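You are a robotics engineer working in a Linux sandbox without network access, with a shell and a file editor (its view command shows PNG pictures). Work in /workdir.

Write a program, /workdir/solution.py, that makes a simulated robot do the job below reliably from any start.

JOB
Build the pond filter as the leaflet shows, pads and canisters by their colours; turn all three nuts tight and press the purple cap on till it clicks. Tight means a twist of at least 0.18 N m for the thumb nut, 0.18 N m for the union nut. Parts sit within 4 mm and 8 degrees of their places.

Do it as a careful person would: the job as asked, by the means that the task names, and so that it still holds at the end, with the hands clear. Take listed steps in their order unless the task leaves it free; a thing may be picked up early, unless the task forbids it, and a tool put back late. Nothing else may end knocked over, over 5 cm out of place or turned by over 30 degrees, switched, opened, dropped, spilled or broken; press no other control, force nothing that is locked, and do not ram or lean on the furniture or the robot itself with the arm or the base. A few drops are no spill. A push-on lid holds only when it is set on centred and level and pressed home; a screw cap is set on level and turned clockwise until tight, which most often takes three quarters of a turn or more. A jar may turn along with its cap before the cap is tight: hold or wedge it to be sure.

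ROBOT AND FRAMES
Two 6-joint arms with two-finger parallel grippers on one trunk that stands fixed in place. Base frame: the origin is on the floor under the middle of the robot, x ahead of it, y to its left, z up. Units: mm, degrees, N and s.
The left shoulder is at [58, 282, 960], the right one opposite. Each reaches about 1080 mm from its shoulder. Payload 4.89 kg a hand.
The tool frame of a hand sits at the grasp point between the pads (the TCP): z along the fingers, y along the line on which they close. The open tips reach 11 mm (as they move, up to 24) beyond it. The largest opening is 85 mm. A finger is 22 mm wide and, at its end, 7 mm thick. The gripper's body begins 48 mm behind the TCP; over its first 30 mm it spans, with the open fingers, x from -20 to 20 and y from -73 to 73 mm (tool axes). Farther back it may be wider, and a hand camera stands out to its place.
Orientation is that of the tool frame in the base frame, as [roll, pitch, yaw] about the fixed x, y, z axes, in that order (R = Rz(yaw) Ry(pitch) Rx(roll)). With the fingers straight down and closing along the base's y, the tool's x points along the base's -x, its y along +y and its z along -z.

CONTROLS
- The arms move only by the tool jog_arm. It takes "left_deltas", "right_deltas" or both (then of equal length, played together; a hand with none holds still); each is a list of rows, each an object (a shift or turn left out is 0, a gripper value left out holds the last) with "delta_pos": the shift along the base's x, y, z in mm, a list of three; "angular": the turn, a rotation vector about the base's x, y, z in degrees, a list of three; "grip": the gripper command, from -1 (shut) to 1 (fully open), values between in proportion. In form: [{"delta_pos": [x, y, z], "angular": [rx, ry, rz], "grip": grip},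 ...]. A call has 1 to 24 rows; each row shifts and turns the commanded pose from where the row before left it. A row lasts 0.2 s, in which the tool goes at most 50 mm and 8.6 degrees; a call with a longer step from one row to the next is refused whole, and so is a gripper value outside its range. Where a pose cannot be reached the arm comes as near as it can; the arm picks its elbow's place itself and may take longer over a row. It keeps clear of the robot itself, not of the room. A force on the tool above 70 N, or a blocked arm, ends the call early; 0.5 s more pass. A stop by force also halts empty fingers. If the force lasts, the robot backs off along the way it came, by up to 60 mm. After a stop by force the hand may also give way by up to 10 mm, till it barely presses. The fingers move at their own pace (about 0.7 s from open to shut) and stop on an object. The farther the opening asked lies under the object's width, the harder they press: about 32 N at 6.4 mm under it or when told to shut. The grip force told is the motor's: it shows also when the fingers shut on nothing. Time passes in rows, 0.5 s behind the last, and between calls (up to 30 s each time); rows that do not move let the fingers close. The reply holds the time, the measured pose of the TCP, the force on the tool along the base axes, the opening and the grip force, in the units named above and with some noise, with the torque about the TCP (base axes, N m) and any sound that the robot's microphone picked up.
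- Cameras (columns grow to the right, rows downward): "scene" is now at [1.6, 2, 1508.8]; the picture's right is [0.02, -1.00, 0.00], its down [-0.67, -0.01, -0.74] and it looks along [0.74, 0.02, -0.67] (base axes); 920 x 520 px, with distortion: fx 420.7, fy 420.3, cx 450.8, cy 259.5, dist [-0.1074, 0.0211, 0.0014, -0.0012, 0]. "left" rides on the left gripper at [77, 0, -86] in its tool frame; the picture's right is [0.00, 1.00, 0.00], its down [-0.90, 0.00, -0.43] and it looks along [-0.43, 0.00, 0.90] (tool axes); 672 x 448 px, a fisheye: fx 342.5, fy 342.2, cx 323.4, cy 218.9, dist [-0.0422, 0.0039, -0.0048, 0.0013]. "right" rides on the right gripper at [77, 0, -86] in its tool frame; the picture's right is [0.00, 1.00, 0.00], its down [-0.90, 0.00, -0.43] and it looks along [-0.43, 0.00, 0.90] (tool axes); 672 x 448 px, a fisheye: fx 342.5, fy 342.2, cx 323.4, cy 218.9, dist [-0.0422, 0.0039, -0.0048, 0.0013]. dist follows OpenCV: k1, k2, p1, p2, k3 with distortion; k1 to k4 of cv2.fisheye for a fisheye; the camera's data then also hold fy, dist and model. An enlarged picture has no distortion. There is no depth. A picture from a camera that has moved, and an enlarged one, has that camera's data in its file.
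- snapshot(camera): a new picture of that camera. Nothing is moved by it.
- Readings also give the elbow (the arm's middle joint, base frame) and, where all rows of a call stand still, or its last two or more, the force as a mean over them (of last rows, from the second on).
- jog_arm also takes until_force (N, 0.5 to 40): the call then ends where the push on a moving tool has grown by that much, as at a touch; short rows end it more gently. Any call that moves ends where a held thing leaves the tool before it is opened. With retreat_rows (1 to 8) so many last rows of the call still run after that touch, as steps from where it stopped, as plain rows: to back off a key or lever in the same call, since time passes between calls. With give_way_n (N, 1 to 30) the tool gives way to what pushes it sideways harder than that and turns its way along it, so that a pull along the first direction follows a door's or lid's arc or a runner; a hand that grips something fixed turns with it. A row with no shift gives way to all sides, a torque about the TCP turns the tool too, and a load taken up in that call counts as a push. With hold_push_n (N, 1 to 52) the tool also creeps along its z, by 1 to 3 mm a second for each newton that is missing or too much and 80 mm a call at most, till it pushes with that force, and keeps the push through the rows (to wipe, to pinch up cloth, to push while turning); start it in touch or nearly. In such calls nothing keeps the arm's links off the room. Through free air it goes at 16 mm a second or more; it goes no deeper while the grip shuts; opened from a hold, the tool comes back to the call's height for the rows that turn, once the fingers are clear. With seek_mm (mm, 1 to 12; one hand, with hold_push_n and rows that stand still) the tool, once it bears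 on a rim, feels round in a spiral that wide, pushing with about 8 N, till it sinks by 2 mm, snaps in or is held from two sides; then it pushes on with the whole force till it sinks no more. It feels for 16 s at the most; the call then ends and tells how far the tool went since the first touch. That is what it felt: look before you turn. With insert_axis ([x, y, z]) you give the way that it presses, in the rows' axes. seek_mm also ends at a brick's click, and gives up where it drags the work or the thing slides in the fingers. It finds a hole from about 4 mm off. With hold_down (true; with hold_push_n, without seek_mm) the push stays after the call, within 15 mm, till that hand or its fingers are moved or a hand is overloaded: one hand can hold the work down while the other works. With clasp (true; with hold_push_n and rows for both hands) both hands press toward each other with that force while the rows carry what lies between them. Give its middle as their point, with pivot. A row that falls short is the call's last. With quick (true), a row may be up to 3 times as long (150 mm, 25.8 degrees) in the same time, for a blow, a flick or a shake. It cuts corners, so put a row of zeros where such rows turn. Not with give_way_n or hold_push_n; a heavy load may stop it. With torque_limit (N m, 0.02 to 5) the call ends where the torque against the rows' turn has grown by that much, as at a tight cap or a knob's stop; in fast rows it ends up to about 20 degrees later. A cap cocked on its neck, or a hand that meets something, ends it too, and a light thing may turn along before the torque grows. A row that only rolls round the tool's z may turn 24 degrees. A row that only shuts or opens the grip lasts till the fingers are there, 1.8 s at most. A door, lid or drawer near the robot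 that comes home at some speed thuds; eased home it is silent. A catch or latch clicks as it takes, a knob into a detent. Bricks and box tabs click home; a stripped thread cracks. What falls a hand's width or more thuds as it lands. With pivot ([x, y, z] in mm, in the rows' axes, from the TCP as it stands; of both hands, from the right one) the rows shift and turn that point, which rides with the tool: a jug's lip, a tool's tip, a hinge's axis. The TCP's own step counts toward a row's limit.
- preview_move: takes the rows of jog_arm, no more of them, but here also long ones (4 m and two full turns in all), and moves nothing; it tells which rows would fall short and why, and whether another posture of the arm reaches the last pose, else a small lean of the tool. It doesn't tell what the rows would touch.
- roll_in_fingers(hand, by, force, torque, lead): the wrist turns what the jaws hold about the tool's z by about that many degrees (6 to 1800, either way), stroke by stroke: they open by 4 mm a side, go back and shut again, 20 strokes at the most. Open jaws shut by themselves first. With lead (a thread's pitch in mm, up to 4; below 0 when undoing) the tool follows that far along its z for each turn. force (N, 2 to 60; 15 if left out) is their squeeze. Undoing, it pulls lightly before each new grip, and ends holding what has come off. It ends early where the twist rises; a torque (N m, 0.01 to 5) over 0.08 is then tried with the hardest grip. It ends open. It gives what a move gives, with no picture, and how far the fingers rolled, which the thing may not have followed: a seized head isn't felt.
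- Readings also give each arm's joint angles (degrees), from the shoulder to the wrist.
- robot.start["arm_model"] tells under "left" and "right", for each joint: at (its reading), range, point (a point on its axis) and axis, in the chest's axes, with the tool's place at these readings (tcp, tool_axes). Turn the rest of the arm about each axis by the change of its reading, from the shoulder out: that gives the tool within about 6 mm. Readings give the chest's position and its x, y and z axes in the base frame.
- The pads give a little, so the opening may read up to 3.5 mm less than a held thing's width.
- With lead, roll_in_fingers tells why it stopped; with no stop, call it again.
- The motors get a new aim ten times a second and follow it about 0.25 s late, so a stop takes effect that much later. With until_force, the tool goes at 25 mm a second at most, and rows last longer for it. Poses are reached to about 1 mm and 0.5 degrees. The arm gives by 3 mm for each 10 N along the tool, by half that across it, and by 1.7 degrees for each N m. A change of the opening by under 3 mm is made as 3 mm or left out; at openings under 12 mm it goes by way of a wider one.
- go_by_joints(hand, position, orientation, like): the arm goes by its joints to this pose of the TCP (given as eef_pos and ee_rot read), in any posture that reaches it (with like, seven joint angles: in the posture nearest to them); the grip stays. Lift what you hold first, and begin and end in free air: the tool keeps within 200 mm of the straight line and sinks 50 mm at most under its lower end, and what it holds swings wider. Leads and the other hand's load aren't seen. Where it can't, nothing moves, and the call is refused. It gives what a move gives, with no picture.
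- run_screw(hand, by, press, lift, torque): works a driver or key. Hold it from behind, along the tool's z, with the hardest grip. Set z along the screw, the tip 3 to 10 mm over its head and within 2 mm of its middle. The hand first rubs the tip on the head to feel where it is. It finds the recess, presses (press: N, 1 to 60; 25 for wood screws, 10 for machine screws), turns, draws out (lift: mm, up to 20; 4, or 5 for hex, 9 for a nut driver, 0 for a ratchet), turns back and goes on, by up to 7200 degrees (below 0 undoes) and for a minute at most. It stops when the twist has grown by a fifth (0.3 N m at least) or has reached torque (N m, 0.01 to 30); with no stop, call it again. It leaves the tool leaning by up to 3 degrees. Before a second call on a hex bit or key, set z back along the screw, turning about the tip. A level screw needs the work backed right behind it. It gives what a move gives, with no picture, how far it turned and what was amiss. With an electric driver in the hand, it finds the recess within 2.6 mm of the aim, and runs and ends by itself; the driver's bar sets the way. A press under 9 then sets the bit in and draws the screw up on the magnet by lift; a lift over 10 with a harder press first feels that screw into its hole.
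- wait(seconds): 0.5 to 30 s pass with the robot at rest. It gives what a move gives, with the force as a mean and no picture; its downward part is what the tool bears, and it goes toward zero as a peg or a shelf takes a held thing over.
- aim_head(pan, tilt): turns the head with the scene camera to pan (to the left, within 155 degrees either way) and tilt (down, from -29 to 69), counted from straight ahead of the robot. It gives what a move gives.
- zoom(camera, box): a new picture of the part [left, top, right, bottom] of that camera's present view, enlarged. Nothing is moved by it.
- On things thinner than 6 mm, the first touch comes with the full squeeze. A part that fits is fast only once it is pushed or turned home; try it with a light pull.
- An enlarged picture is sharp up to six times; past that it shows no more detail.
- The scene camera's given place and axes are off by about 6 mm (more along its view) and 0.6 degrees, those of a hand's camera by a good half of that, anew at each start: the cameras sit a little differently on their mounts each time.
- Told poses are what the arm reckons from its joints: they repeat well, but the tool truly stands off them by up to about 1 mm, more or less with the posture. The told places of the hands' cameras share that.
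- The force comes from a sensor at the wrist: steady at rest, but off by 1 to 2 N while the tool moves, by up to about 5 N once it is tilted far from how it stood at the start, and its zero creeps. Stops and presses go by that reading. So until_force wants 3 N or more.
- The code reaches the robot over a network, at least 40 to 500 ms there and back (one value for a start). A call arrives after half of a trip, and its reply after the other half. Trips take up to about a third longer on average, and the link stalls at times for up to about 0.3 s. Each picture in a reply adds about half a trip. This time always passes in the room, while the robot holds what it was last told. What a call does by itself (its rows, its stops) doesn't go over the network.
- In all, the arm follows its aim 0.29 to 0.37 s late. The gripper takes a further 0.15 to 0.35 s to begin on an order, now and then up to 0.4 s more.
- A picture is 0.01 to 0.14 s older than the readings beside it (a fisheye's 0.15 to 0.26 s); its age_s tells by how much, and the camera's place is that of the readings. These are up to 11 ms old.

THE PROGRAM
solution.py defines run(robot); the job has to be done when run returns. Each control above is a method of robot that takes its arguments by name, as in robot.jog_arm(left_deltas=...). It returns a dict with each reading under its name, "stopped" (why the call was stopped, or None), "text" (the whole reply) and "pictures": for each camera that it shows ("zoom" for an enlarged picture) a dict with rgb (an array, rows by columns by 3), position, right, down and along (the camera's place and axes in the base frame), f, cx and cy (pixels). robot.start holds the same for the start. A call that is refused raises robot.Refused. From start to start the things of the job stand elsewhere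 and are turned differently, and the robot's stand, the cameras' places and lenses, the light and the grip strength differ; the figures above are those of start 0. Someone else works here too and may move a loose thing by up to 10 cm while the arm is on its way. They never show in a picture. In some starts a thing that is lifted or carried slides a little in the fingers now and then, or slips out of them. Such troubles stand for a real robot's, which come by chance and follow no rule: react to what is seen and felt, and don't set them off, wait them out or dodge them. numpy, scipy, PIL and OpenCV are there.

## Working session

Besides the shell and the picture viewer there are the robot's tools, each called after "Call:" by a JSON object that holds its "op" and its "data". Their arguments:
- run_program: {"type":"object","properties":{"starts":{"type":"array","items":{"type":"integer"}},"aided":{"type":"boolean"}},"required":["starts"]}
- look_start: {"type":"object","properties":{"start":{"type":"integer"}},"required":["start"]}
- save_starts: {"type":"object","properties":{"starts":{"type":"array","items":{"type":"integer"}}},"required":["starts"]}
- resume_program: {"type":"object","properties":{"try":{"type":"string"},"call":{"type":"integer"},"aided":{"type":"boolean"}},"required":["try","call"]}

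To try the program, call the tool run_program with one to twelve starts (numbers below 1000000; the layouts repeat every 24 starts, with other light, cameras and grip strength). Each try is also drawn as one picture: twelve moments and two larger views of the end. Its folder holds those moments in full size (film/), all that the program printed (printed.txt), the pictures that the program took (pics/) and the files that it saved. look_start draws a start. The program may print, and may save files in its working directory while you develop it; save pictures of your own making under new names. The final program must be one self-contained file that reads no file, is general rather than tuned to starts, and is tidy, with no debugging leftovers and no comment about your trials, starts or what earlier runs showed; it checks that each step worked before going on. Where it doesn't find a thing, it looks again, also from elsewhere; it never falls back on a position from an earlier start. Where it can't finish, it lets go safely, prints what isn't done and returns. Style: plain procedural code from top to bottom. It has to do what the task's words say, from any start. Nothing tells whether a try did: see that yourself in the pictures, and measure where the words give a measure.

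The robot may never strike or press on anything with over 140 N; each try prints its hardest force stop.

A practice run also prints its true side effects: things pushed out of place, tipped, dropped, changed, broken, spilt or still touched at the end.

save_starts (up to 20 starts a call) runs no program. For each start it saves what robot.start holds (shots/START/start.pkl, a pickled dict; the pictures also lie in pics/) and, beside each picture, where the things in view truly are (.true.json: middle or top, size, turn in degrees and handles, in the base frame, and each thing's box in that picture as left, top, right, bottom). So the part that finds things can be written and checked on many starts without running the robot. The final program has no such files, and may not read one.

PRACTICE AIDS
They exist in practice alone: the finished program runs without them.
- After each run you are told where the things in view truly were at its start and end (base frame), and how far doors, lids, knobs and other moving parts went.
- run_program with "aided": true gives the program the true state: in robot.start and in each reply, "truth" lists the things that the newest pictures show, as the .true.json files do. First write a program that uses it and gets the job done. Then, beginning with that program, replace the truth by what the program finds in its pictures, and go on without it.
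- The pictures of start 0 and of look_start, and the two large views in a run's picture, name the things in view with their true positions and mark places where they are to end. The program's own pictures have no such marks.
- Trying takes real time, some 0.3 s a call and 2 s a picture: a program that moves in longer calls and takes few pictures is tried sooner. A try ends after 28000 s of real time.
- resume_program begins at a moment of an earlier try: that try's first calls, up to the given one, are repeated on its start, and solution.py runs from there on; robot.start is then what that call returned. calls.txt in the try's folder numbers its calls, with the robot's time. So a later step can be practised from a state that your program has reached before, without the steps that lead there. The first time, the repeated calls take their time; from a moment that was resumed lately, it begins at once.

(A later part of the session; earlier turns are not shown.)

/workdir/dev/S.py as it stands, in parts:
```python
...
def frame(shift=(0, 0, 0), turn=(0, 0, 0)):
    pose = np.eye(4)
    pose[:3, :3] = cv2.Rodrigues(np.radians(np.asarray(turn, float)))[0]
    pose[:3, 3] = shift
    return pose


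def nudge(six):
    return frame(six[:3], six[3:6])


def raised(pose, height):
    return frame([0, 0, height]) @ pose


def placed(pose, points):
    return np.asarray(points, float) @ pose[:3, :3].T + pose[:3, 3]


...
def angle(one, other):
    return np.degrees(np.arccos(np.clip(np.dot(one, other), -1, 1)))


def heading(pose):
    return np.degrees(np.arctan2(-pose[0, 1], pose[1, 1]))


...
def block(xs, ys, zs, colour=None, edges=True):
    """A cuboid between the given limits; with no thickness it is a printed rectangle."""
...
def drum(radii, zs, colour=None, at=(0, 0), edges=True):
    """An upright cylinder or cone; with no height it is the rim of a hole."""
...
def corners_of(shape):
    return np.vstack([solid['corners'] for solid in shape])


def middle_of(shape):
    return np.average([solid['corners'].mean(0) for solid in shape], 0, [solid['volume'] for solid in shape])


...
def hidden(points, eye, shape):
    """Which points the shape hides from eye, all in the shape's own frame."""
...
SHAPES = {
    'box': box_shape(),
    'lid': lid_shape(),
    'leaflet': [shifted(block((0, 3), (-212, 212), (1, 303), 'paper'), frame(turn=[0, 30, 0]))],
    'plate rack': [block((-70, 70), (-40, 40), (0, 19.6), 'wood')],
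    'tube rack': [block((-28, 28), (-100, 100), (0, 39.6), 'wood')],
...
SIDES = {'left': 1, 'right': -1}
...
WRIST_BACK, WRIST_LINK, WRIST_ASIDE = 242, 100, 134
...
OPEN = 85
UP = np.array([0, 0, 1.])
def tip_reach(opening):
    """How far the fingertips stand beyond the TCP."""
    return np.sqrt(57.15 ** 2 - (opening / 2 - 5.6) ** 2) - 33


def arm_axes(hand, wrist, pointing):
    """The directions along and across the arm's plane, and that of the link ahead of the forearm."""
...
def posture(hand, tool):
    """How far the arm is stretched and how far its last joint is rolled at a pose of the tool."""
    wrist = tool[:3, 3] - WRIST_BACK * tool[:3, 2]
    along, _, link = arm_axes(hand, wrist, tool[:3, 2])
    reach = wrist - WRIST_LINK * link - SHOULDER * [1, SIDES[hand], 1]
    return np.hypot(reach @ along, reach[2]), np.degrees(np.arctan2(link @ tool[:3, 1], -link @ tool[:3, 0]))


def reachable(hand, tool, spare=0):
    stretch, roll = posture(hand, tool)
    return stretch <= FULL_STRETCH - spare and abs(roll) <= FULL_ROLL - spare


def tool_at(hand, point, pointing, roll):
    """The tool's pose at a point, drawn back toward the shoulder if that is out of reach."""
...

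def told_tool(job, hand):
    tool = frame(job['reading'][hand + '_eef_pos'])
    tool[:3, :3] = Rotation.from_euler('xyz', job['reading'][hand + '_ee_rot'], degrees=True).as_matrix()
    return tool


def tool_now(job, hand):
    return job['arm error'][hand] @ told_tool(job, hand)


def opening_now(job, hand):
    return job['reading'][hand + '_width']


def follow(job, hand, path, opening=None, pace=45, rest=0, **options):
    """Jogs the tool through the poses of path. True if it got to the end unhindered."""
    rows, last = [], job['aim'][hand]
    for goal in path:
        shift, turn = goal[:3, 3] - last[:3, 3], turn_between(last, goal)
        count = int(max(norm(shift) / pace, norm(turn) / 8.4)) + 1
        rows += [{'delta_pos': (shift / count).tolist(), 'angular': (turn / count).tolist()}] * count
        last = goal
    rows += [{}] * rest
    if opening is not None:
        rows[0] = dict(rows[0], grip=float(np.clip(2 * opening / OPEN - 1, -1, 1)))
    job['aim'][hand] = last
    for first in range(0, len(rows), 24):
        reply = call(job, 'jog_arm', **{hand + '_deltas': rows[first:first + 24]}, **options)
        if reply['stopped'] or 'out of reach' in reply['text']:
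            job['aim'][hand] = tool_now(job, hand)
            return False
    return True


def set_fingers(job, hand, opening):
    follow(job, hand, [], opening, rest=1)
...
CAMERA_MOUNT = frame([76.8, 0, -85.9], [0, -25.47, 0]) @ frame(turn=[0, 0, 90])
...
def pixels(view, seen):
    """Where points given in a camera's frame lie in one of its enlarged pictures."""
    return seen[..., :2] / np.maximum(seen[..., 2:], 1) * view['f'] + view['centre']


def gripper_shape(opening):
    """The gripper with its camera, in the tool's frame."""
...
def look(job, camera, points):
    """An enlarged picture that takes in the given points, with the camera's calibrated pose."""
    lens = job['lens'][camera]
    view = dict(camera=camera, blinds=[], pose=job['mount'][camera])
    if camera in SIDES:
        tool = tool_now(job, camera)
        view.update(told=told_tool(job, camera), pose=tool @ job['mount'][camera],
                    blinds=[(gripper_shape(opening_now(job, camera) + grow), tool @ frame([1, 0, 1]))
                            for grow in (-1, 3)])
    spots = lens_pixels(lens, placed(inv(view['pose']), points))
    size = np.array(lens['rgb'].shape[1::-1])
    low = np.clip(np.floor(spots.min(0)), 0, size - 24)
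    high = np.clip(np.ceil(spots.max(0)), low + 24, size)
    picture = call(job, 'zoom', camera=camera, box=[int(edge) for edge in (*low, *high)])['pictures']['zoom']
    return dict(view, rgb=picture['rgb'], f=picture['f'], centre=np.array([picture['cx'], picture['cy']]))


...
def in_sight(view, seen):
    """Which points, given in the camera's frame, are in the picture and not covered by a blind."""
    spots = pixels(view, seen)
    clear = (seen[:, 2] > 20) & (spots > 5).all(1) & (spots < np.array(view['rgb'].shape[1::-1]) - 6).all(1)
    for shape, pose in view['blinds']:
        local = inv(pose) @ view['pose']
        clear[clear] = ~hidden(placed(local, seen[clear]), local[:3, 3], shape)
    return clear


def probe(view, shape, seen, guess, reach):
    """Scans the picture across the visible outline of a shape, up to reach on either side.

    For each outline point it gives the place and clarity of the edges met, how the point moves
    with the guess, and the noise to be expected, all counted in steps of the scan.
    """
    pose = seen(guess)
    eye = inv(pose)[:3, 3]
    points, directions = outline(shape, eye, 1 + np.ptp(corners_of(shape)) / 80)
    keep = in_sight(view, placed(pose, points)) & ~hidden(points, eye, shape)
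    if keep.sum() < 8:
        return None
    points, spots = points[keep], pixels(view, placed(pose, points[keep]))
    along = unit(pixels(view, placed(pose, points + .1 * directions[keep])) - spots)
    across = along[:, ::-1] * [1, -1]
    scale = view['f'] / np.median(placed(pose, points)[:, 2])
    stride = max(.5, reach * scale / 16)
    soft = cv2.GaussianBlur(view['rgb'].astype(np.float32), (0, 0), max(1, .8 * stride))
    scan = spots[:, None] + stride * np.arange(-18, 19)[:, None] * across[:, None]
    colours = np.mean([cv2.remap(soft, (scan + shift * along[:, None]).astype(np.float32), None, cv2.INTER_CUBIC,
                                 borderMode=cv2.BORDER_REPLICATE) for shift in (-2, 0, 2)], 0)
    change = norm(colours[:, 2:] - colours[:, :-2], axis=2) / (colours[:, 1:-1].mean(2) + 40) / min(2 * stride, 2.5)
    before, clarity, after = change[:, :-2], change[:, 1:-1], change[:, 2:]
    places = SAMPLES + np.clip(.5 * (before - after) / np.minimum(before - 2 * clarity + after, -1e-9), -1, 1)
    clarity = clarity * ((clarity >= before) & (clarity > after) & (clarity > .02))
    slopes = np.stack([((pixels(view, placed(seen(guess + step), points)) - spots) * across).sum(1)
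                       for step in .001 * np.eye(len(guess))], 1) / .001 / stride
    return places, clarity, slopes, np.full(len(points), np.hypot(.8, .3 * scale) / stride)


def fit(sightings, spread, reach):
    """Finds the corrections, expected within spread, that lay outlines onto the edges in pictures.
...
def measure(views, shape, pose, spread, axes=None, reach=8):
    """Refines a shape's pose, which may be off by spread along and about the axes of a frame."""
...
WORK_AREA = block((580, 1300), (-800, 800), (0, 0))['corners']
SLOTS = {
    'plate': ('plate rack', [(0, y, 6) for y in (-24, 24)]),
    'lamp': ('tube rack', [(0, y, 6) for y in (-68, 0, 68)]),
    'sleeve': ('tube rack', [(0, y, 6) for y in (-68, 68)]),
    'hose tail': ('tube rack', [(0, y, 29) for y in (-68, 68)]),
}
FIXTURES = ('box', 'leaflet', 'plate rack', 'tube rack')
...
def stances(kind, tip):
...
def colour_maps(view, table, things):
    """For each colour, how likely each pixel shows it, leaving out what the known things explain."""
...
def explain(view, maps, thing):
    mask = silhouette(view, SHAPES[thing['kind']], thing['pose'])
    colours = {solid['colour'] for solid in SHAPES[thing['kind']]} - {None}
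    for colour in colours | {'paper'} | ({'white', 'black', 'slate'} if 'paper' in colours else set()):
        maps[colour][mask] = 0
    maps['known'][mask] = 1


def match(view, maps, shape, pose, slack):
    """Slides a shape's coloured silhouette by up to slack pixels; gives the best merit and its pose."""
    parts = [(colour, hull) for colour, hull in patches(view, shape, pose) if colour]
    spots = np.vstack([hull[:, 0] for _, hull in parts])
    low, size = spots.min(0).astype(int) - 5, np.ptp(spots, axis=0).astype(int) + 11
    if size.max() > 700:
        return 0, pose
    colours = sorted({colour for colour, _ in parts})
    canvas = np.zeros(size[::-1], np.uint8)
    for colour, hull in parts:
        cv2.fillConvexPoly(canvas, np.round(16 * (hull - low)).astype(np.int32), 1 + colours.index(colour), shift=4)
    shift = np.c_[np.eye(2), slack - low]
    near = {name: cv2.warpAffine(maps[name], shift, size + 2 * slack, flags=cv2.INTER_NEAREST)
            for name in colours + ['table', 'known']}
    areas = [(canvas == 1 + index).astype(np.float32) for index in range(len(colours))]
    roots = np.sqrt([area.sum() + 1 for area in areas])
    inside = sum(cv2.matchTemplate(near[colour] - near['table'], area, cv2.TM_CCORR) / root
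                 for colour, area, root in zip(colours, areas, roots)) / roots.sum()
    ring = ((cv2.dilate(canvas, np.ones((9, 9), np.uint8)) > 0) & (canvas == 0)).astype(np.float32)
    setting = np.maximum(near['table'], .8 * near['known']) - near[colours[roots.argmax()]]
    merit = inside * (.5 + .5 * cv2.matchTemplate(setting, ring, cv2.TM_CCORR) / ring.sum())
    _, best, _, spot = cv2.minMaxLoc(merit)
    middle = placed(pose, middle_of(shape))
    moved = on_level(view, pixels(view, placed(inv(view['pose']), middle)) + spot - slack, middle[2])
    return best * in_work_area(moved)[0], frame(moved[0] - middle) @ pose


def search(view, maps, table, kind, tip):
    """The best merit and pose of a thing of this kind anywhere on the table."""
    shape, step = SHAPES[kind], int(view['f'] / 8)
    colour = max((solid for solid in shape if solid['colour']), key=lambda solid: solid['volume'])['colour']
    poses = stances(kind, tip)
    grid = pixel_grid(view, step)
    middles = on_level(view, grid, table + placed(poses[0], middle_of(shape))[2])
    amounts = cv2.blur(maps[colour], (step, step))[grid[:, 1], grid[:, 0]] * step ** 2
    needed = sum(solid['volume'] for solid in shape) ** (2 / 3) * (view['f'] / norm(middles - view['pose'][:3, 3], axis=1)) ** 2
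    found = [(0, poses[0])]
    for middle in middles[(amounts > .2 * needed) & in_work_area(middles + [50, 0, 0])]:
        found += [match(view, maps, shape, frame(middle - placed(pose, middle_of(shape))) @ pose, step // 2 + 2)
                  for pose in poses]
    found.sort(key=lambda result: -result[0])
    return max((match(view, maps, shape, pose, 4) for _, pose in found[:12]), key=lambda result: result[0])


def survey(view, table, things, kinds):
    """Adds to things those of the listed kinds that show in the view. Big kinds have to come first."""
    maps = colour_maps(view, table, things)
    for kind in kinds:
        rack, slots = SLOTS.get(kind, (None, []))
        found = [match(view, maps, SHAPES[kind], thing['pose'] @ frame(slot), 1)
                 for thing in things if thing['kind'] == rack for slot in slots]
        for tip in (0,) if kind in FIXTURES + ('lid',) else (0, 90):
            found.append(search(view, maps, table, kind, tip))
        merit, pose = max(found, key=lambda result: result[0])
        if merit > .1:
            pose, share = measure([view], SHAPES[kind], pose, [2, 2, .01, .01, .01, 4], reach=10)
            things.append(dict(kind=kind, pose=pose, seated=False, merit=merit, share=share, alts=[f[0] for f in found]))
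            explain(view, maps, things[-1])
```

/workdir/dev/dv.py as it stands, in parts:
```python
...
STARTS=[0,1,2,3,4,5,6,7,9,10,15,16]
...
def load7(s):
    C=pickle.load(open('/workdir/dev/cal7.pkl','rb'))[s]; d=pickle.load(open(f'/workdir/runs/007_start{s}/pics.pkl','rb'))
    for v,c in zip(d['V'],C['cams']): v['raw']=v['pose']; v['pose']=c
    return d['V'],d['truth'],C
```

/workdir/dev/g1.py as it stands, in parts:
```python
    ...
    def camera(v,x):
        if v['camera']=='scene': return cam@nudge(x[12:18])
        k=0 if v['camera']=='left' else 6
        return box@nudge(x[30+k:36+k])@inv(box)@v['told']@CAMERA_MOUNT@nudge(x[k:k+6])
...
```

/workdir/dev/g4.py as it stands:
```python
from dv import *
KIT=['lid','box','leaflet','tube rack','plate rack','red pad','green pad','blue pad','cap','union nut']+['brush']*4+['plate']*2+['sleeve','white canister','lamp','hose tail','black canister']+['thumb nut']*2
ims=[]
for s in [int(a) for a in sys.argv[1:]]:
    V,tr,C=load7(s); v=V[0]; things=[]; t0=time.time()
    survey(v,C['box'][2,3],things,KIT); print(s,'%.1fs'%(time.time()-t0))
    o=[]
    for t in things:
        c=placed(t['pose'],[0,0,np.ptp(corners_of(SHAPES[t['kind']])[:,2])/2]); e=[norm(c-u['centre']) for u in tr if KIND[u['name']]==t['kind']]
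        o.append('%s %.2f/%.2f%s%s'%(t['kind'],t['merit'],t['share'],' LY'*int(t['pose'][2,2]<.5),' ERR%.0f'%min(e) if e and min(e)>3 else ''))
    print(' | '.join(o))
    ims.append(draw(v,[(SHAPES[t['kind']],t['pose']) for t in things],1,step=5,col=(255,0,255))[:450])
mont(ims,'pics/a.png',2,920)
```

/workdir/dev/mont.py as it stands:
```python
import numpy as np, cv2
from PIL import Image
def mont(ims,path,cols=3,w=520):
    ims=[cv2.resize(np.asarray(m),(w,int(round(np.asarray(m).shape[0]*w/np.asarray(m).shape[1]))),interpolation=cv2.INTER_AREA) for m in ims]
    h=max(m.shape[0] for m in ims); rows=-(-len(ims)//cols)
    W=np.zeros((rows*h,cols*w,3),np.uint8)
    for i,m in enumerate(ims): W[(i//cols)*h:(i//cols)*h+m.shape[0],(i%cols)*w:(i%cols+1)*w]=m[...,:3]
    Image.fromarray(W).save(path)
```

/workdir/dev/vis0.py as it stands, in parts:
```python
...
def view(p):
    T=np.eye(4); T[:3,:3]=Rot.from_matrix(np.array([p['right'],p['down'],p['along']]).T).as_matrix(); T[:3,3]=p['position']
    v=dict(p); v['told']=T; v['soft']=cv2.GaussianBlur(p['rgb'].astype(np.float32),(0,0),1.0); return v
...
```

View /workdir/pics/a.png

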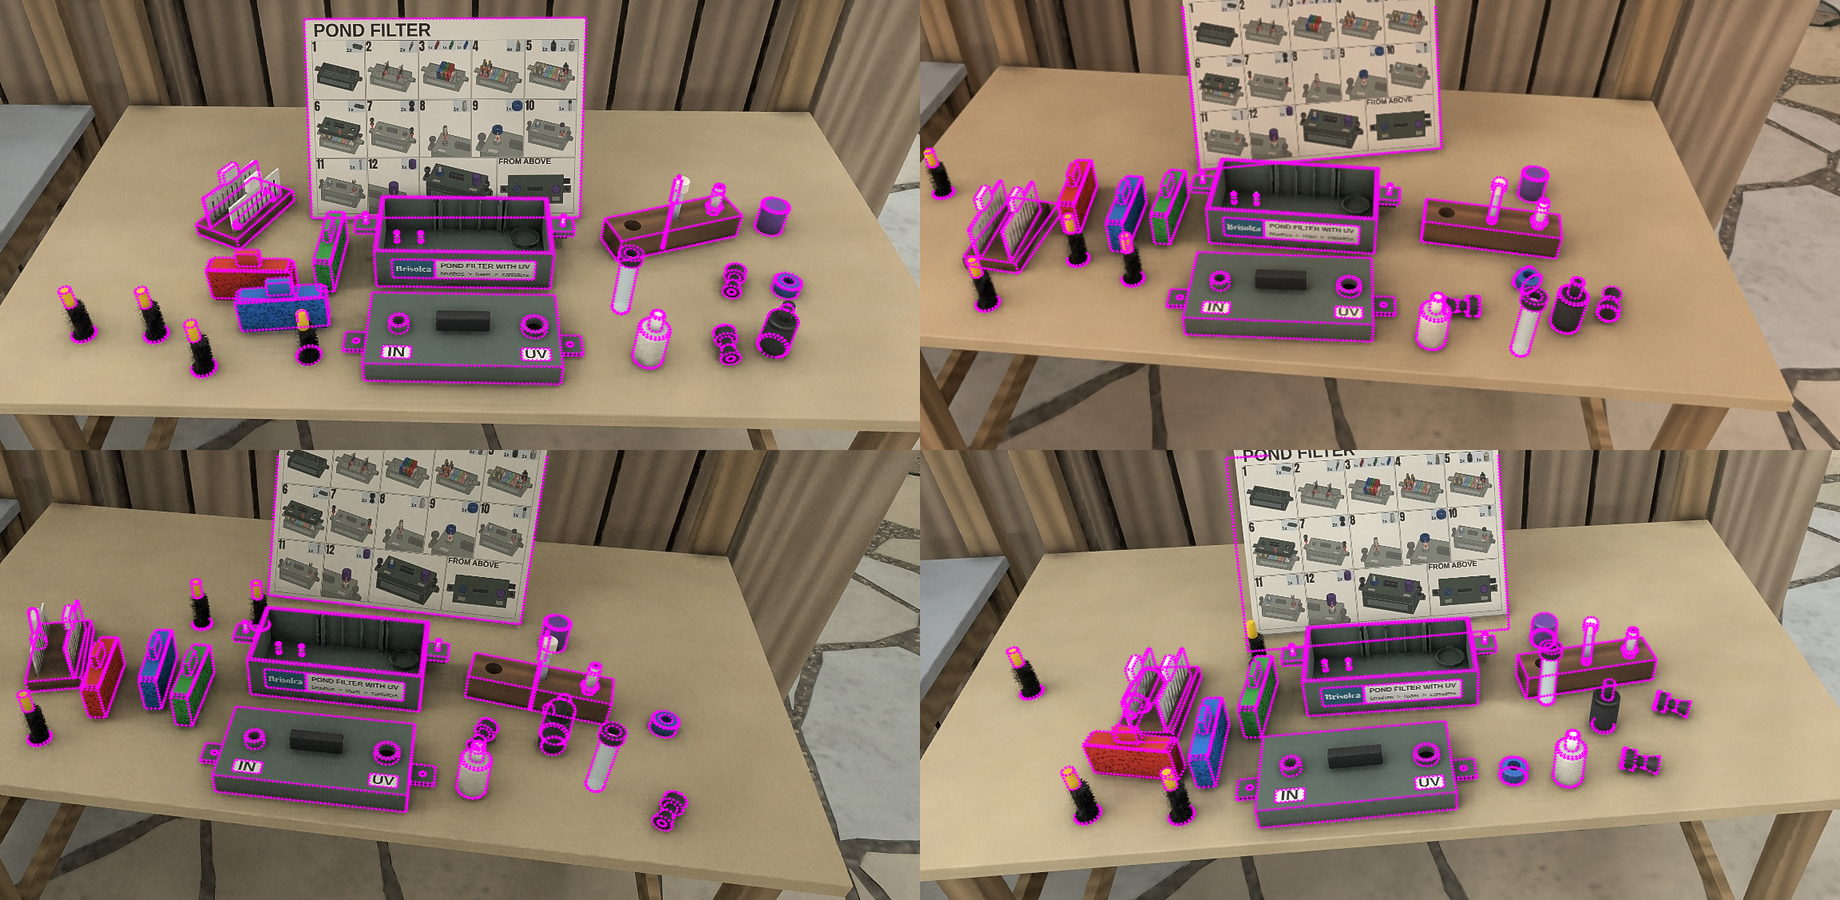

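```bash
cd /workdir && export OPENBLAS_NUM_THREADS=1 && python - <<'E'
s=open('src/p5_search.py').read()
s=s.replace("""    inside = sum(cv2.matchTemplate(near[colour] - near['table'], area, cv2.TM_CCORR) / root
                 for colour, area, root in zip(colours, areas, roots)) / roots.sum()
""","""    filled = [cv2.matchTemplate(near[colour] - near['table'], area, cv2.TM_CCORR) / root ** 2
              for colour, area, root in zip(colours, areas, roots)]
    inside = np.minimum(np.average(filled, 0, roots), .1 + 2 * np.min(filled, 0))
""")
i=s.index("    found.sort(key=lambda result: -result[0])")
s=s[:i]+'''    return [match(view, maps, shape, pose, 4) for _, pose in best_of(found, 12)]


def best_of(results, count):
    return sorted(results, key=lambda result: -result[0])[:count]


def among(view, things):
    """The view with these things as further blinds."""
    return dict(view, blinds=view['blinds'] + [(SHAPES[thing['kind']], thing['pose']) for thing in things])


def survey(views, table, things, kinds):
    """Adds to things those of the listed kinds that the first view shows; the others help to measure."""
    maps = colour_maps(views[0], table, things)
    for kind in kinds:
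        rack, slots = SLOTS.get(kind, (None, []))
        usual = 90 if kind == 'thumb nut' else 0
        found = [(0, None)]
        for odds, tip in ((2, None), (1, usual), (.6, 90 - usual)):
            if tip is None:
                matches = [match(views[0], maps, SHAPES[kind], thing['pose'] @ frame(slot), 1)
                           for thing in things if thing['kind'] == rack for slot in slots]
            elif found[0][0] < .5 * odds and not (tip and kind in FIXTURES + ('lid',)):
                matches = search(views[0], maps, table, kind, tip)
            else:
                break
            for merit, pose in best_of(matches, 4):
                if merit > .15:
                    pose, share = measure([among(view, things) for view in views], SHAPES[kind], pose,
                                          [2, 2, .01, .01, .01, 4], reach=10)
                    found = best_of(found + [(odds * np.sqrt(merit) * share ** 2, pose, merit, share)], 1)
        if found[0][0] > .12:
            things.append(dict(kind=kind, pose=found[0][1], seated=False, merit=found[0][2], share=found[0][3]))
            explain(views[0], maps, things[-1])
'''
s=s.replace('"""The best merit and pose of a thing of this kind anywhere on the table."""','"""The best merits and poses for a thing of this kind anywhere on the table."""')
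open('src/p5_search.py','w').write(s)
s=open('src/p4_edges.py').read()
s=s.replace("""        local = inv(pose) @ view['pose']
        clear[clear] = ~hidden(placed(local, seen[clear]), local[:3, 3], shape)
""","""        local = inv(pose) @ view['pose']
        extent = pixels(view, placed(inv(local), corners_of(shape)))
        near = clear & ((spots > extent.min(0)) & (spots < extent.max(0))).all(1)
        if near.any():
            clear[near] = ~hidden(placed(local, seen[near]), local[:3, 3], shape)
""")
s=s.replace("""    soft = cv2.GaussianBlur(view['rgb'].astype(np.float32), (0, 0), max(1, .8 * stride))
    scan = spots[:, None] + stride * np.arange(-18, 19)[:, None] * across[:, None]
""","""    scan = spots[:, None] + stride * np.arange(-18, 19)[:, None] * across[:, None]
    (left, top), (right, bottom) = np.maximum(scan.min((0, 1)).astype(int) - 9, 0), scan.max((0, 1)).astype(int) + 9
    soft = cv2.GaussianBlur(view['rgb'][top:bottom, left:right].astype(np.float32), (0, 0), max(1, .8 * stride))
    scan -= [left, top]
""")
open('src/p4_edges.py','w').write(s)
s=open('dev/g4.py').read()
s=s.replace("survey(v,","survey(V[:3],").replace("        o.append(","        if t['merit']**.5*t['share']**2<.4 or (e and min(e)>3 and not(t['kind']=='thumb nut' and min(e)>50)) or (t['pose'][2,2]<.5)!=(t['kind']=='thumb nut'): o.append(").replace("print(s,'%.1fs'%(time.time()-t0))","print(s,len(things),'%.1fs'%(time.time()-t0),end=' ')")
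open('dev/g4.py','w').write(s)
E
cat src/p*.py > dev/S.py; python dev/g4.py 0 1 2 3 4 5 6 7 9 10 15 16
```

```text
0 23 11.6s red pad 0.54/0.71 | plate 0.33/0.77
1 23 11.4s plate rack 0.26/0.75 | plate 0.29/0.77 | thumb nut 0.33/0.72 LY
2 23 10.6s leaflet 0.48/0.43 | plate 0.53/0.78 ERR3 | thumb nut 0.61/0.70 LY ERR227
3 23 11.1s leaflet 0.37/0.48 | plate 0.50/0.74 | plate 0.50/0.74
4 23 10.8s plate rack 0.31/0.75 | plate 0.52/0.77 ERR4 | thumb nut 0.62/0.68 LY
5 22 11.2s plate rack 0.31/0.83 | plate 0.30/0.76 ERR3
6 23 10.5s plate rack 0.29/0.86 | green pad 0.77/0.79 ERR3 | plate 0.29/0.81 | lamp 0.62/1.00 ERR3 | thumb nut 0.69/0.73 LY ERR3
7 23 10.1s leaflet 0.50/0.53 | plate 0.52/0.73 | plate 0.50/0.72
9 23 10.7s plate rack 0.20/0.70 | plate 0.32/0.78 | hose tail 0.35/0.75 | thumb nut 0.62/0.70 LY ERR301
10 22 13.1s plate 0.49/0.77 ERR3 | plate 0.48/0.73 ERR4
15 23 10.5s leaflet 0.48/0.52 | plate rack 0.25/0.79 | plate 0.57/0.72 | thumb nut 0.66/0.67 LY
16 22 12.7s plate rack 0.28/0.75 | brush 0.30/0.76 | plate 0.37/0.74 | thumb nut 0.65/0.69 LY ERR362
```

```bash
cd /workdir && export OPENBLAS_NUM_THREADS=1 && python - <<'E'
s=open('src/p5_search.py').read()
s=s.replace("""        found = [(0, None)]
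""","""        slack = 1.5 + np.ptp(corners_of(SHAPES[kind])) / 70
        found = [(0, None)]
""").replace("[2, 2, .01, .01, .01, 4], reach=10)","[slack, slack, .01, .01, .01, 4], reach=4 * slack)").replace("if merit > .15:","if merit > .1:")
open('src/p5_search.py','w').write(s)
s=open('src/p2_arms.py').read()
s=s.replace("def told_tool(job, hand):","def tool_now(job, hand):").replace("""def tool_now(job, hand):
    return job['arm error'][hand] @ told_tool(job, hand)


""","")
s=s.replace("""            return False
    return True
""","""            return False
    if rest > 2:
        job['aim'][hand] = tool_now(job, hand)
    return True
""").replace('"""Jogs the tool through the poses of path. True if it got to the end unhindered."""','''"""Jogs the tool through the poses of path. True if it got to the end unhindered.

    Rows are steps from the last aim, which is read anew whenever the arm has come to rest.
    """''')
open('src/p2_arms.py','w').write(s)
s=open('src/p3_pictures.py').read()
s=s.replace("told=told_tool(job, camera)","told=tool")
open('src/p3_pictures.py','w').write(s)
E
cat > src/p6_planning.py <<'E'


# ---------------------------------------------------------------- planning

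ANY_WAY = range(0, 360, 15)
BY_HANDLE = [(64, 9.8, (0, 180)), (64, 31.6, (90, 270))]
# Where a part is held: the lowest height of the fingers, the width, and the turns that are alike.
GRIPS = {
    'plate': BY_HANDLE, 'blue pad': BY_HANDLE, 'green pad': BY_HANDLE, 'red pad': BY_HANDLE,
    'brush': [(63, 14, ANY_WAY)],
    'black canister': [(63, 16, ANY_WAY)],
    'white canister': [(63, 16, ANY_WAY)],
    'lid': [(36, 16, (0,)), (36, 16, (180,)), (36, 70, (90,)), (36, 70, (270,))],
    'thumb nut': [(32, 28, ANY_WAY)],
    'hose tail': [(25, 16, ANY_WAY)],
    'union nut': [(4, 36, ANY_WAY)],
    'sleeve': [(87, 31, ANY_WAY)],
    'lamp': [(88, 22, ANY_WAY)],
    'cap': [(25, 40, ANY_WAY)],
}
LEANS = range(-135, 136, 5)
MARGINS = (1, 2, 4, 7, 11)
PICK_GAP, RELEASE_GAP, LIFT = 7, 3.5, 95


def surface_points(shape, step, grow=0):
    """Points spread over a shape's surface, or that much outside it."""
    points = []
    for solid in shape:
        axes = [np.linspace(low - grow, high + grow, int((high - low + 2 * grow) / step) + 2)
                for low, high in zip(solid['corners'].min(0), solid['corners'].max(0))]
        grid = np.stack(np.meshgrid(*axes), -1).reshape(-1, 3)
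        outside = (grid @ solid['normals'].T - solid['offsets']).max(1) - grow
        points.append(grid[abs(outside) < step / 2])
    return np.vstack(points)


def hand_points(width, gap):
    """Points on the hand, shut on this width and opened by gap, with some room round its bulky parts."""
    shut, opened = gripper_shape(width + 2), gripper_shape(min(OPEN, width + 2 * gap))
    slim = [solid for solid in shut + opened if solid['corners'][:, 2].max() > 0]
    bulky = [solid for solid in opened if solid['corners'][:, 2].max() <= 0]
    bulky += [block((20, 95), (-16, 16), (-123, -83)), drum(45, (-290, -190))]
    return np.vstack([surface_points(slim, 5), surface_points(bulky, 13, grow=5)])


def wrist_points(hand, tool):
    """Points under the wrist housing and the end of the forearm."""
    wrist = tool[:3, 3] - WRIST_BACK * tool[:3, 2]
    along, across, link = arm_axes(hand, wrist, tool[:3, 2])
    grid = np.mgrid[-150:61:14, -50:190:14].reshape(2, -1).T
    return wrist - WRIST_LINK * link - 75 * UP + grid @ [along, -SIDES[hand] * across]


def relief(job, things, centre, radius, cell, margins):
    """Height maps of the things round centre, each grown by one of the margins."""
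    size, corner = int(2 * radius / cell), centre[:2] - radius
    heights = np.zeros((size, size), np.float32)
    for thing in things:
        solids = [solid['corners'] for solid in SHAPES[thing['kind']] if solid['volume']]
        if thing['kind'] == 'leaflet':
            back, side, top = solids[0].max(0)
            solids = [block((x, back + 60), (-side, side), (0, top * (x + 5) / back))['corners']
                      for x in np.arange(0, back, 5)]
        for corners in solids:
            corners = placed(thing['pose'], corners)
            if norm(corners[:, :2] - centre[:2], axis=1).min() < radius + 250:
                hull = cv2.convexHull(np.round((corners[:, :2] - corner) / cell).astype(np.int32))
                heights = np.maximum(heights, cv2.fillConvexPoly(np.zeros_like(heights), hull, corners[:, 2].max()))
    discs = [cv2.getStructuringElement(cv2.MORPH_ELLIPSE, (2 * int(margin / cell) + 1,) * 2) for margin in margins]
    maps = [np.maximum(cv2.dilate(heights, disc) + margin, job['table']) for disc, margin in zip(discs, margins)]
    return np.dstack(maps), corner, cell


def intrusion(ground, points):
    """How deep the points reach into each height map of a relief."""
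    maps, corner, cell = ground
    columns, rows = np.clip((points[:, :2] - corner) / cell + .5, 0, len(maps) - 1).astype(int).T
    return (maps[rows, columns] - points[:, 2:]).max(0)


def grip_pose(kind, floor, width, lean):
    """The tool in a part's frame, leaning about the line on which the fingers close."""
    sink = 7 * max(np.cos(np.radians(lean)), 0) + 10 * abs(np.sin(np.radians(lean)))
    height = min(floor + sink, corners_of(SHAPES[kind])[:, 2].max() - 1)
    return frame([0, 0, height], [0, 180 + lean, 0]) @ frame([0, 0, 7 - tip_reach(width)])


def holds(job, part, pose, gap, lift):
    """For each hand, grip and lean that can hold the part at this pose: the cost and the tool's pose."""
    kind, best = part['kind'], {}
    ground = relief(job, others(job, part), pose[:3, 3], 420, 1.5, MARGINS)
    itself = relief(job, [dict(part, pose=pose)], pose[:3, 3], 170, .5, [0])
    for index, (floor, width, turns) in enumerate(GRIPS[kind]):
        points = hand_points(width, gap)
        turned = [pose @ frame(turn=[0, 0, turn]) for turn in turns]
        for lean in LEANS:
            grip = grip_pose(kind, floor, width, lean)
            for tool in (side @ grip for side in turned):
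                if abs(tool[2, 1]) > .2 or tool[2, 2] > -.6:
                    continue
                tool = raised(tool, np.clip(job['table'] + 1.5 - placed(tool, points)[:, 2].min(), 0, 6))
                hands = [hand for hand in SIDES if reachable(hand, tool, 8) and reachable(hand, raised(tool, lift), 4)]
                if not hands or intrusion(itself, placed(tool, points))[0] > 0:
                    continue
                depths = intrusion(ground, placed(tool, points))
                for hand in hands:
                    clear = np.maximum(depths, intrusion(ground, wrist_points(hand, tool))) <= 0
                    if clear[0]:
                        stretch, roll = posture(hand, raised(tool, lift))
                        cost = (20 / MARGINS[clear.sum() - 1] + (angle(tool[:3, 2], -UP) / 20) ** 2 + (roll / 120) ** 4
                                + max(0, stretch - 785) / 10 + 4 * (width != GRIPS[kind][0][1]))
                        if cost < best.get((hand, index, lean), [np.inf])[0]:
                            best[hand, index, lean] = cost, tool
    return best


def others(job, part):
    return [thing for thing in job['things'] if thing is not part]


def cheapest(here, there):
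    """The best way to carry a part between two poses, given the holds of both."""
    return min([(here[way][0] + there[way][0], way) for way in here if way in there], default=(np.inf, None))


def free_spots(job, part):
    """Roomy places on the table, near the front of the box, for putting a part down on the way."""
    maps, corner, cell = relief(job, others(job, part), WORK_AREA.mean(0), 800, 5, [0])
    room = cell * cv2.distanceTransform((maps[..., 0] <= job['table'] + 1).astype(np.uint8), cv2.DIST_L2, 5)
    room *= cv2.fillConvexPoly(np.zeros_like(room), cv2.convexHull(((job['used'] - corner) / cell).astype(np.int32)), 1)
    places = np.argwhere(room > np.ptp(corners_of(SHAPES[part['kind']])) / 2 + 12)
    worth, places = np.minimum(room[tuple(places.T)], 110), places[:, ::-1] * cell + corner
    worth -= .15 * norm(places - placed(job['box']['pose'], [-200, 0, 0])[:2], axis=1)
    spots = []
    while len(places) and len(spots) < 3:
        spots.append(places[worth.argmax()])
        apart = norm(places - spots[-1], axis=1) > 150
        worth, places = worth[apart], places[apart]
    return [frame([*spot, job['table']]) for spot in spots]


def plan(job, part, seat, entry):
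    """The next carry toward the seat: straight there, or to a stop on the table for a better hold."""
    kind = part['kind']
    start, end = holds(job, part, part['pose'], PICK_GAP, LIFT), holds(job, part, seat, RELEASE_GAP, entry + 25)
    routes = [(*cheapest(start, end), seat, end)]
    poses = [] if kind in SLOTS and kind != 'sleeve' else stances(kind, 0)[::3]
    lying = [frame(-placed(pose, middle_of(SHAPES[kind])) * [1, 1, 0]) @ pose for pose in stances(kind, 90)[::3]]
    stops = [(0, end)]
    for round_of_poses in (poses, lying if part['pose'][2, 2] < .7 else poses):
        if min(route[0] for route in routes) < 40:
            break
        onward, stops = stops, []
        for pose in (spot @ pose for spot in free_spots(job, part) for pose in round_of_poses):
            there = holds(job, part, pose, PICK_GAP, LIFT)
            rest = 15 + min(cost + cheapest(there, later)[0] for cost, later in onward + [(0, end)])
            stops.append((rest, there))
            cost, way = cheapest(start, there)
            routes.append((cost + rest, way, pose, there))
    cost, way, goal, there = min(routes, key=lambda route: route[0])
    if cost == np.inf:
        return None
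    grip = inv(part['pose']) @ start[way][1]
    return dict(cost=cost, way=way, hand=way[0], width=GRIPS[kind][way[1]][1], grip=grip, final=goal is seat,
                goal=np.c_[(there[way][1] @ inv(grip))[:, :3], goal[:, 3]])


def travel(job, hand, goal, load=None, opening=None, rest=4):
    """Moves the tool up, over everything on the table, and down to goal, with a part in it or none."""
    start = job['aim'][hand]
    points = hand_points(opening_now(job, hand), PICK_GAP if load else OPEN)
    if load:
        points = np.vstack([points, placed(load['hold'], surface_points(SHAPES[load['kind']], 12))])
    ground = relief(job, others(job, load), WORK_AREA.mean(0), 900, 5, [25])
    ends = np.array([[*tool[:3, 3], *tool[:3, 2], posture(hand, tool)[1]] for tool in (start, goal)])
    change = ends[1] - ends[0]
    stations = np.linspace(*ends, int(max(norm(change[:3]) / 42, norm(change[3:6]) * 9 + abs(change[6]) / 7.5)) + 2)
    if len(stations) > 2 or norm(change[:2]) > 15:
        for _ in range(2):
            for station in stations:
                tool = tool_at(hand, station[:3], station[3:6], station[6])
                body = np.vstack([placed(tool, points), wrist_points(hand, tool)])
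                station[2] += max(0, intrusion(ground, body)[0], job['table'] + LIFT - body[:, 2].min())
        heights = stations[:, 2]
        heights[:] = np.max([heights, np.r_[heights[1:], 0], np.r_[0, heights[:-1]]], 0)
        heights[:] = np.minimum(np.maximum.accumulate(heights), np.maximum.accumulate(heights[::-1])[::-1])
    rise, fall = (np.linspace(end, top, int((top[2] - end[2]) / 40) + 2)[1:-1] for end, top in zip(ends, stations[[0, -1]]))
    path = [tool_at(hand, station[:3], station[3:6], station[6]) for station in (*rise, *stations, *fall[::-1])]
    return follow(job, hand, path, opening if not load else None) and follow(job, hand, [goal], rest=rest)


def park(job, hand):
    """Takes an arm aside, out of the way of the other one and of the head camera."""
    goal = tool_at(hand, [480, 640 * SIDES[hand], 1080], -UP, 0)
    if norm(goal[:3, 3] - job['aim'][hand][:3, 3]) > 30:
        travel(job, hand, goal, rest=0)
E
cat src/p*.py > dev/S.py; cat > t1.py <<'E'
import pickle,numpy as np
d=pickle.load(open('shots/0/start.pkl','rb'))
for j in d['arm_model']['left']['joints'] if 'joints' in d['arm_model']['left'] else d['arm_model']['left'].items(): print(j)
print(d['left_eef_pos'])
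E
python t1.py
```

```text
('at', [0.85, 17.23, 0.0, 85.13, 102.35, 89.99, 0.84])
('range', [[-170.0, 170.0], [-95.0, 112.0], [0.0, 0.0], [2.0, 164.0], [-66.0, 273.0], [-170.0, 170.0], [-175.0, 175.0]])
('point', [[60.0, 420.0, 0.0], [58.0, 282.0, 0.0], [58.0, 282.0, 0.0], [185.8, 411.1, 405.9], [568.7, 405.5, 322.0], [566.8, 278.5, 322.0], [666.8, 277.0, 221.9]])
('axis', [[0.0, 0.0, -1.0], [0.0148, 0.9999, 0.0], [0.0, 0.0, 0.0], [0.0148, 0.9999, 0.0], [-0.0148, -0.9999, 0.0], [0.9999, -0.0148, -0.0003], [0.0003, 0.0002, 1.0]])
('slides', [False, False, False, False, False, False, False])
('tcp', [666.7, 277.0, 79.9])
('tool_axes', [[-1.0, 0.0, 0.0003], [0.0, 1.0, -0.0002], [-0.0003, -0.0002, -1.0]])
[666.7, 276.6, 1039.8]
```

```bash
cd /workdir && export OPENBLAS_NUM_THREADS=1 && sed -i 's/\[along, -SIDES\[hand\] \* across\]/[along, SIDES[hand] * across]/' src/p6_planning.py && cat > src/p7_setup.py <<'E'


# ---------------------------------------------------------------- getting to know the table

TABLE_GUESS = 740
KIT = (['lid', 'box', 'leaflet', 'tube rack', 'plate rack', 'red pad', 'green pad', 'blue pad', 'cap', 'union nut']
       + 4 * ['brush'] + 2 * ['plate'] + ['sleeve', 'white canister', 'lamp', 'hose tail', 'black canister']
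       + 2 * ['thumb nut'])
ON_TABLE = np.array([1, 1, .01, .01, .01, 1])


def known(job, kind):
    return [thing for thing in job['things'] if thing['kind'] == kind]


def missing(job):
    return [kind for index, kind in enumerate(KIT) if KIT[:index].count(kind) >= len(known(job, kind))]


def overview(job):
    """The head camera's pictures of the whole table and of its halves, with both arms aside."""
    for hand in SIDES:
        park(job, hand)
    areas = [((580, 1250), (-700, 750), 270), ((620, 1100), (0, 700), 100), ((620, 1100), (-600, 100), 100)]
    return [look(job, 'scene', block(xs, ys, (job['table'], job['table']))['corners'].tolist()
                 + [[xs[1], np.mean(ys), job['table'] + height]]) for xs, ys, height in areas]


def take_stock(job):
    """Finds anew everything that is not yet built in."""
    views = overview(job)
    job['things'] = [thing for thing in job['things'] if thing['seated'] or thing is job['box']]
    survey(views, job['table'], job['things'], missing(job))


def calibration_views(job):
    """Each hand camera's pictures of the box and the lid from four sides."""
    views = []
    for hand, side in SIDES.items():
        for point, pointing, roll in (((-115, 0, 180), (0, 0, -1), -100), ((-15, 0, 160), (.45, -.1 * side, -1), -20),
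                                      ((-155, 0, 150), (0, 0, -1), 30), ((-75, 40 * side, 160), (.1, -.4 * side, -1), 110)):
            tool = tool_at(hand, placed(job['box']['pose'], point), pointing, roll)
            if travel(job, hand, tool):
                views.append(look(job, hand, placed(tool @ CAMERA_MOUNT, [[-80, -60, 100], [80, 55, 100]])))
        park(job, hand)
    return views


def calibrate(job, scene_view, hand_views):
    """Finds how the three cameras really sit, together with the box, the lid and the table's height."""
    pair = [job['box'], known(job, 'lid')[0]]
    told = pair[0]['pose']
    for thing in pair:
        thing['pose'], _ = measure(hand_views, SHAPES[thing['kind']], thing['pose'], ON_TABLE * [18, 18, 1, 1, 1, 1], reach=60)
    axes = pair[0]['pose']
    head = axes @ inv(told) @ scene_view['pose']
    six, _ = fit([(scene_view, SHAPES[thing['kind']], lambda six, pose=thing['pose']: inv(head) @ axes @ nudge(six) @ inv(axes) @ pose)
                  for thing in pair], [8, 8, 8, .7, .7, .7], 20)
    mounts = {'left': CAMERA_MOUNT, 'right': CAMERA_MOUNT, 'scene': axes @ inv(nudge(six)) @ inv(axes) @ head}

    def mount(camera, guess):
        return mounts[camera] @ nudge(guess[6 * list(mounts).index(camera):])

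    def place(index, guess):
        x, y, turn = guess[18 + 3 * index:21 + 3 * index]
        return pair[index]['pose'] @ frame([x, y, guess[24]], [0, 0, turn])

    def sighting(view, index):
        return (among(view, [pair[1 - index]]), SHAPES[pair[index]['kind']],
                lambda guess: inv(view.get('told', np.eye(4)) @ mount(view['camera'], guess)) @ place(index, guess))

    views = [dict(scene_view, pose=mounts['scene'])] + hand_views
    guess, share = fit([sighting(view, index) for view in views for index in (0, 1)],
                       2 * [2.5, 2.5, 4, .4, .4, .4] + [8, 8, 8, .7, .7, .7] + 2 * [3, 3, 1] + [2], 12)
    job['mount'] = {camera: mount(camera, guess) for camera in mounts}
    pair[0]['pose'], pair[1]['pose'] = place(0, guess), place(1, guess)
    job['table'] += guess[24]
    return share
E
cat src/p*.py > dev/S.py; cat > dev/g5.py <<'E'
from dv import *
for s in STARTS:
    V,tr,C=load7(s); t0=time.time()
    for v in V: v['pose']=v['raw']
    job=dict(things=[],table=740.)
    survey(V[:3],740.,job['things'],KIT[:3]); job['box']=known(job,'box')[0]
    print(s,[(round(float(t['merit']),2),round(float(t['share']),2)) for t in job['things']],(job['box']['pose']-C['box'])[:2,3],'%.1fs'%(time.time()-t0),end=' ')
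    sh=calibrate(job,V[3],V[4:])
    print('%.3f'%sh,job['box']['pose'][:3,3],'%.2f'%heading(job['box']['pose']),round(heading(known(job,'lid')[0]['pose'])),'%.1fs'%(time.time()-t0))
E
python dev/g5.py
```

```text
0 [(0.75, 0.83), (0.52, 0.77), (0.63, 0.63)] [-26.17 -12.71] 5.4s 0.873 [890.2   -0.12 739.45] 0.01 0 7.1s
1 [(0.69, 0.79), (0.64, 0.78), (0.49, 0.85)] [11.99  8.58] 5.3s 0.782 [890.15  99.76 739.43] -0.16 -3 7.2s
2 [(0.72, 0.82), (0.7, 0.75), (0.55, 0.81)] [-7.58  6.95] 5.9s 0.882 [890.04  49.46 738.7 ] -0.02 2 7.9s
3 [(0.68, 0.96), (0.74, 0.87)] [-11.04  -3.61] 6.1s 0.854 [940.05  50.29 739.53] 0.07 -2 8.2s
4 [(0.74, 0.84), (0.63, 0.76), (0.54, 0.84)] [-16.33   9.41] 5.7s 0.853 [939.91 100.42 740.22] 0.03 3 7.6s
5 [(0.76, 0.91), (0.7, 0.88), (0.49, 0.95)] [  5.07 -10.26] 5.0s 0.891 [890.05  -0.06 739.74] 0.01 -1 6.8s
6 [(0.6, 0.96), (0.61, 0.91), (0.55, 0.92)] [-3.74  3.91] 5.2s 0.803 [889.14  48.65 741.23] -0.11 -4 7.1s
7 [(0.52, 0.95), (0.68, 0.89), (0.49, 0.58)] [  6.05 -14.82] 4.9s 0.887 [890.26  -0.22 739.3 ] 0.05 4 6.8s
9 [(0.76, 0.6), (0.62, 0.6), (0.6, 0.76)] [-27.78   0.35] 4.6s 0.878 [890.02  99.91 739.5 ] -0.01 180 6.5s
10 [(0.76, 0.78), (0.68, 0.75), (0.5, 0.79)] [5.62 2.96] 6.7s 0.883 [889.82 149.75 739.67] -0.00 1 8.5s
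15 [(0.76, 0.95), (0.65, 0.89), (0.5, 0.86)] [5.32 2.17] 5.8s 0.892 [890.31  -0.54 739.02] -0.10 1 8.3s
16 [(0.53, 0.69), (0.59, 0.74), (0.42, 0.94)] [17.02 12.55] 8.4s 0.832 [890.47 100.61 739.51] 0.07 -4 11.1s
```

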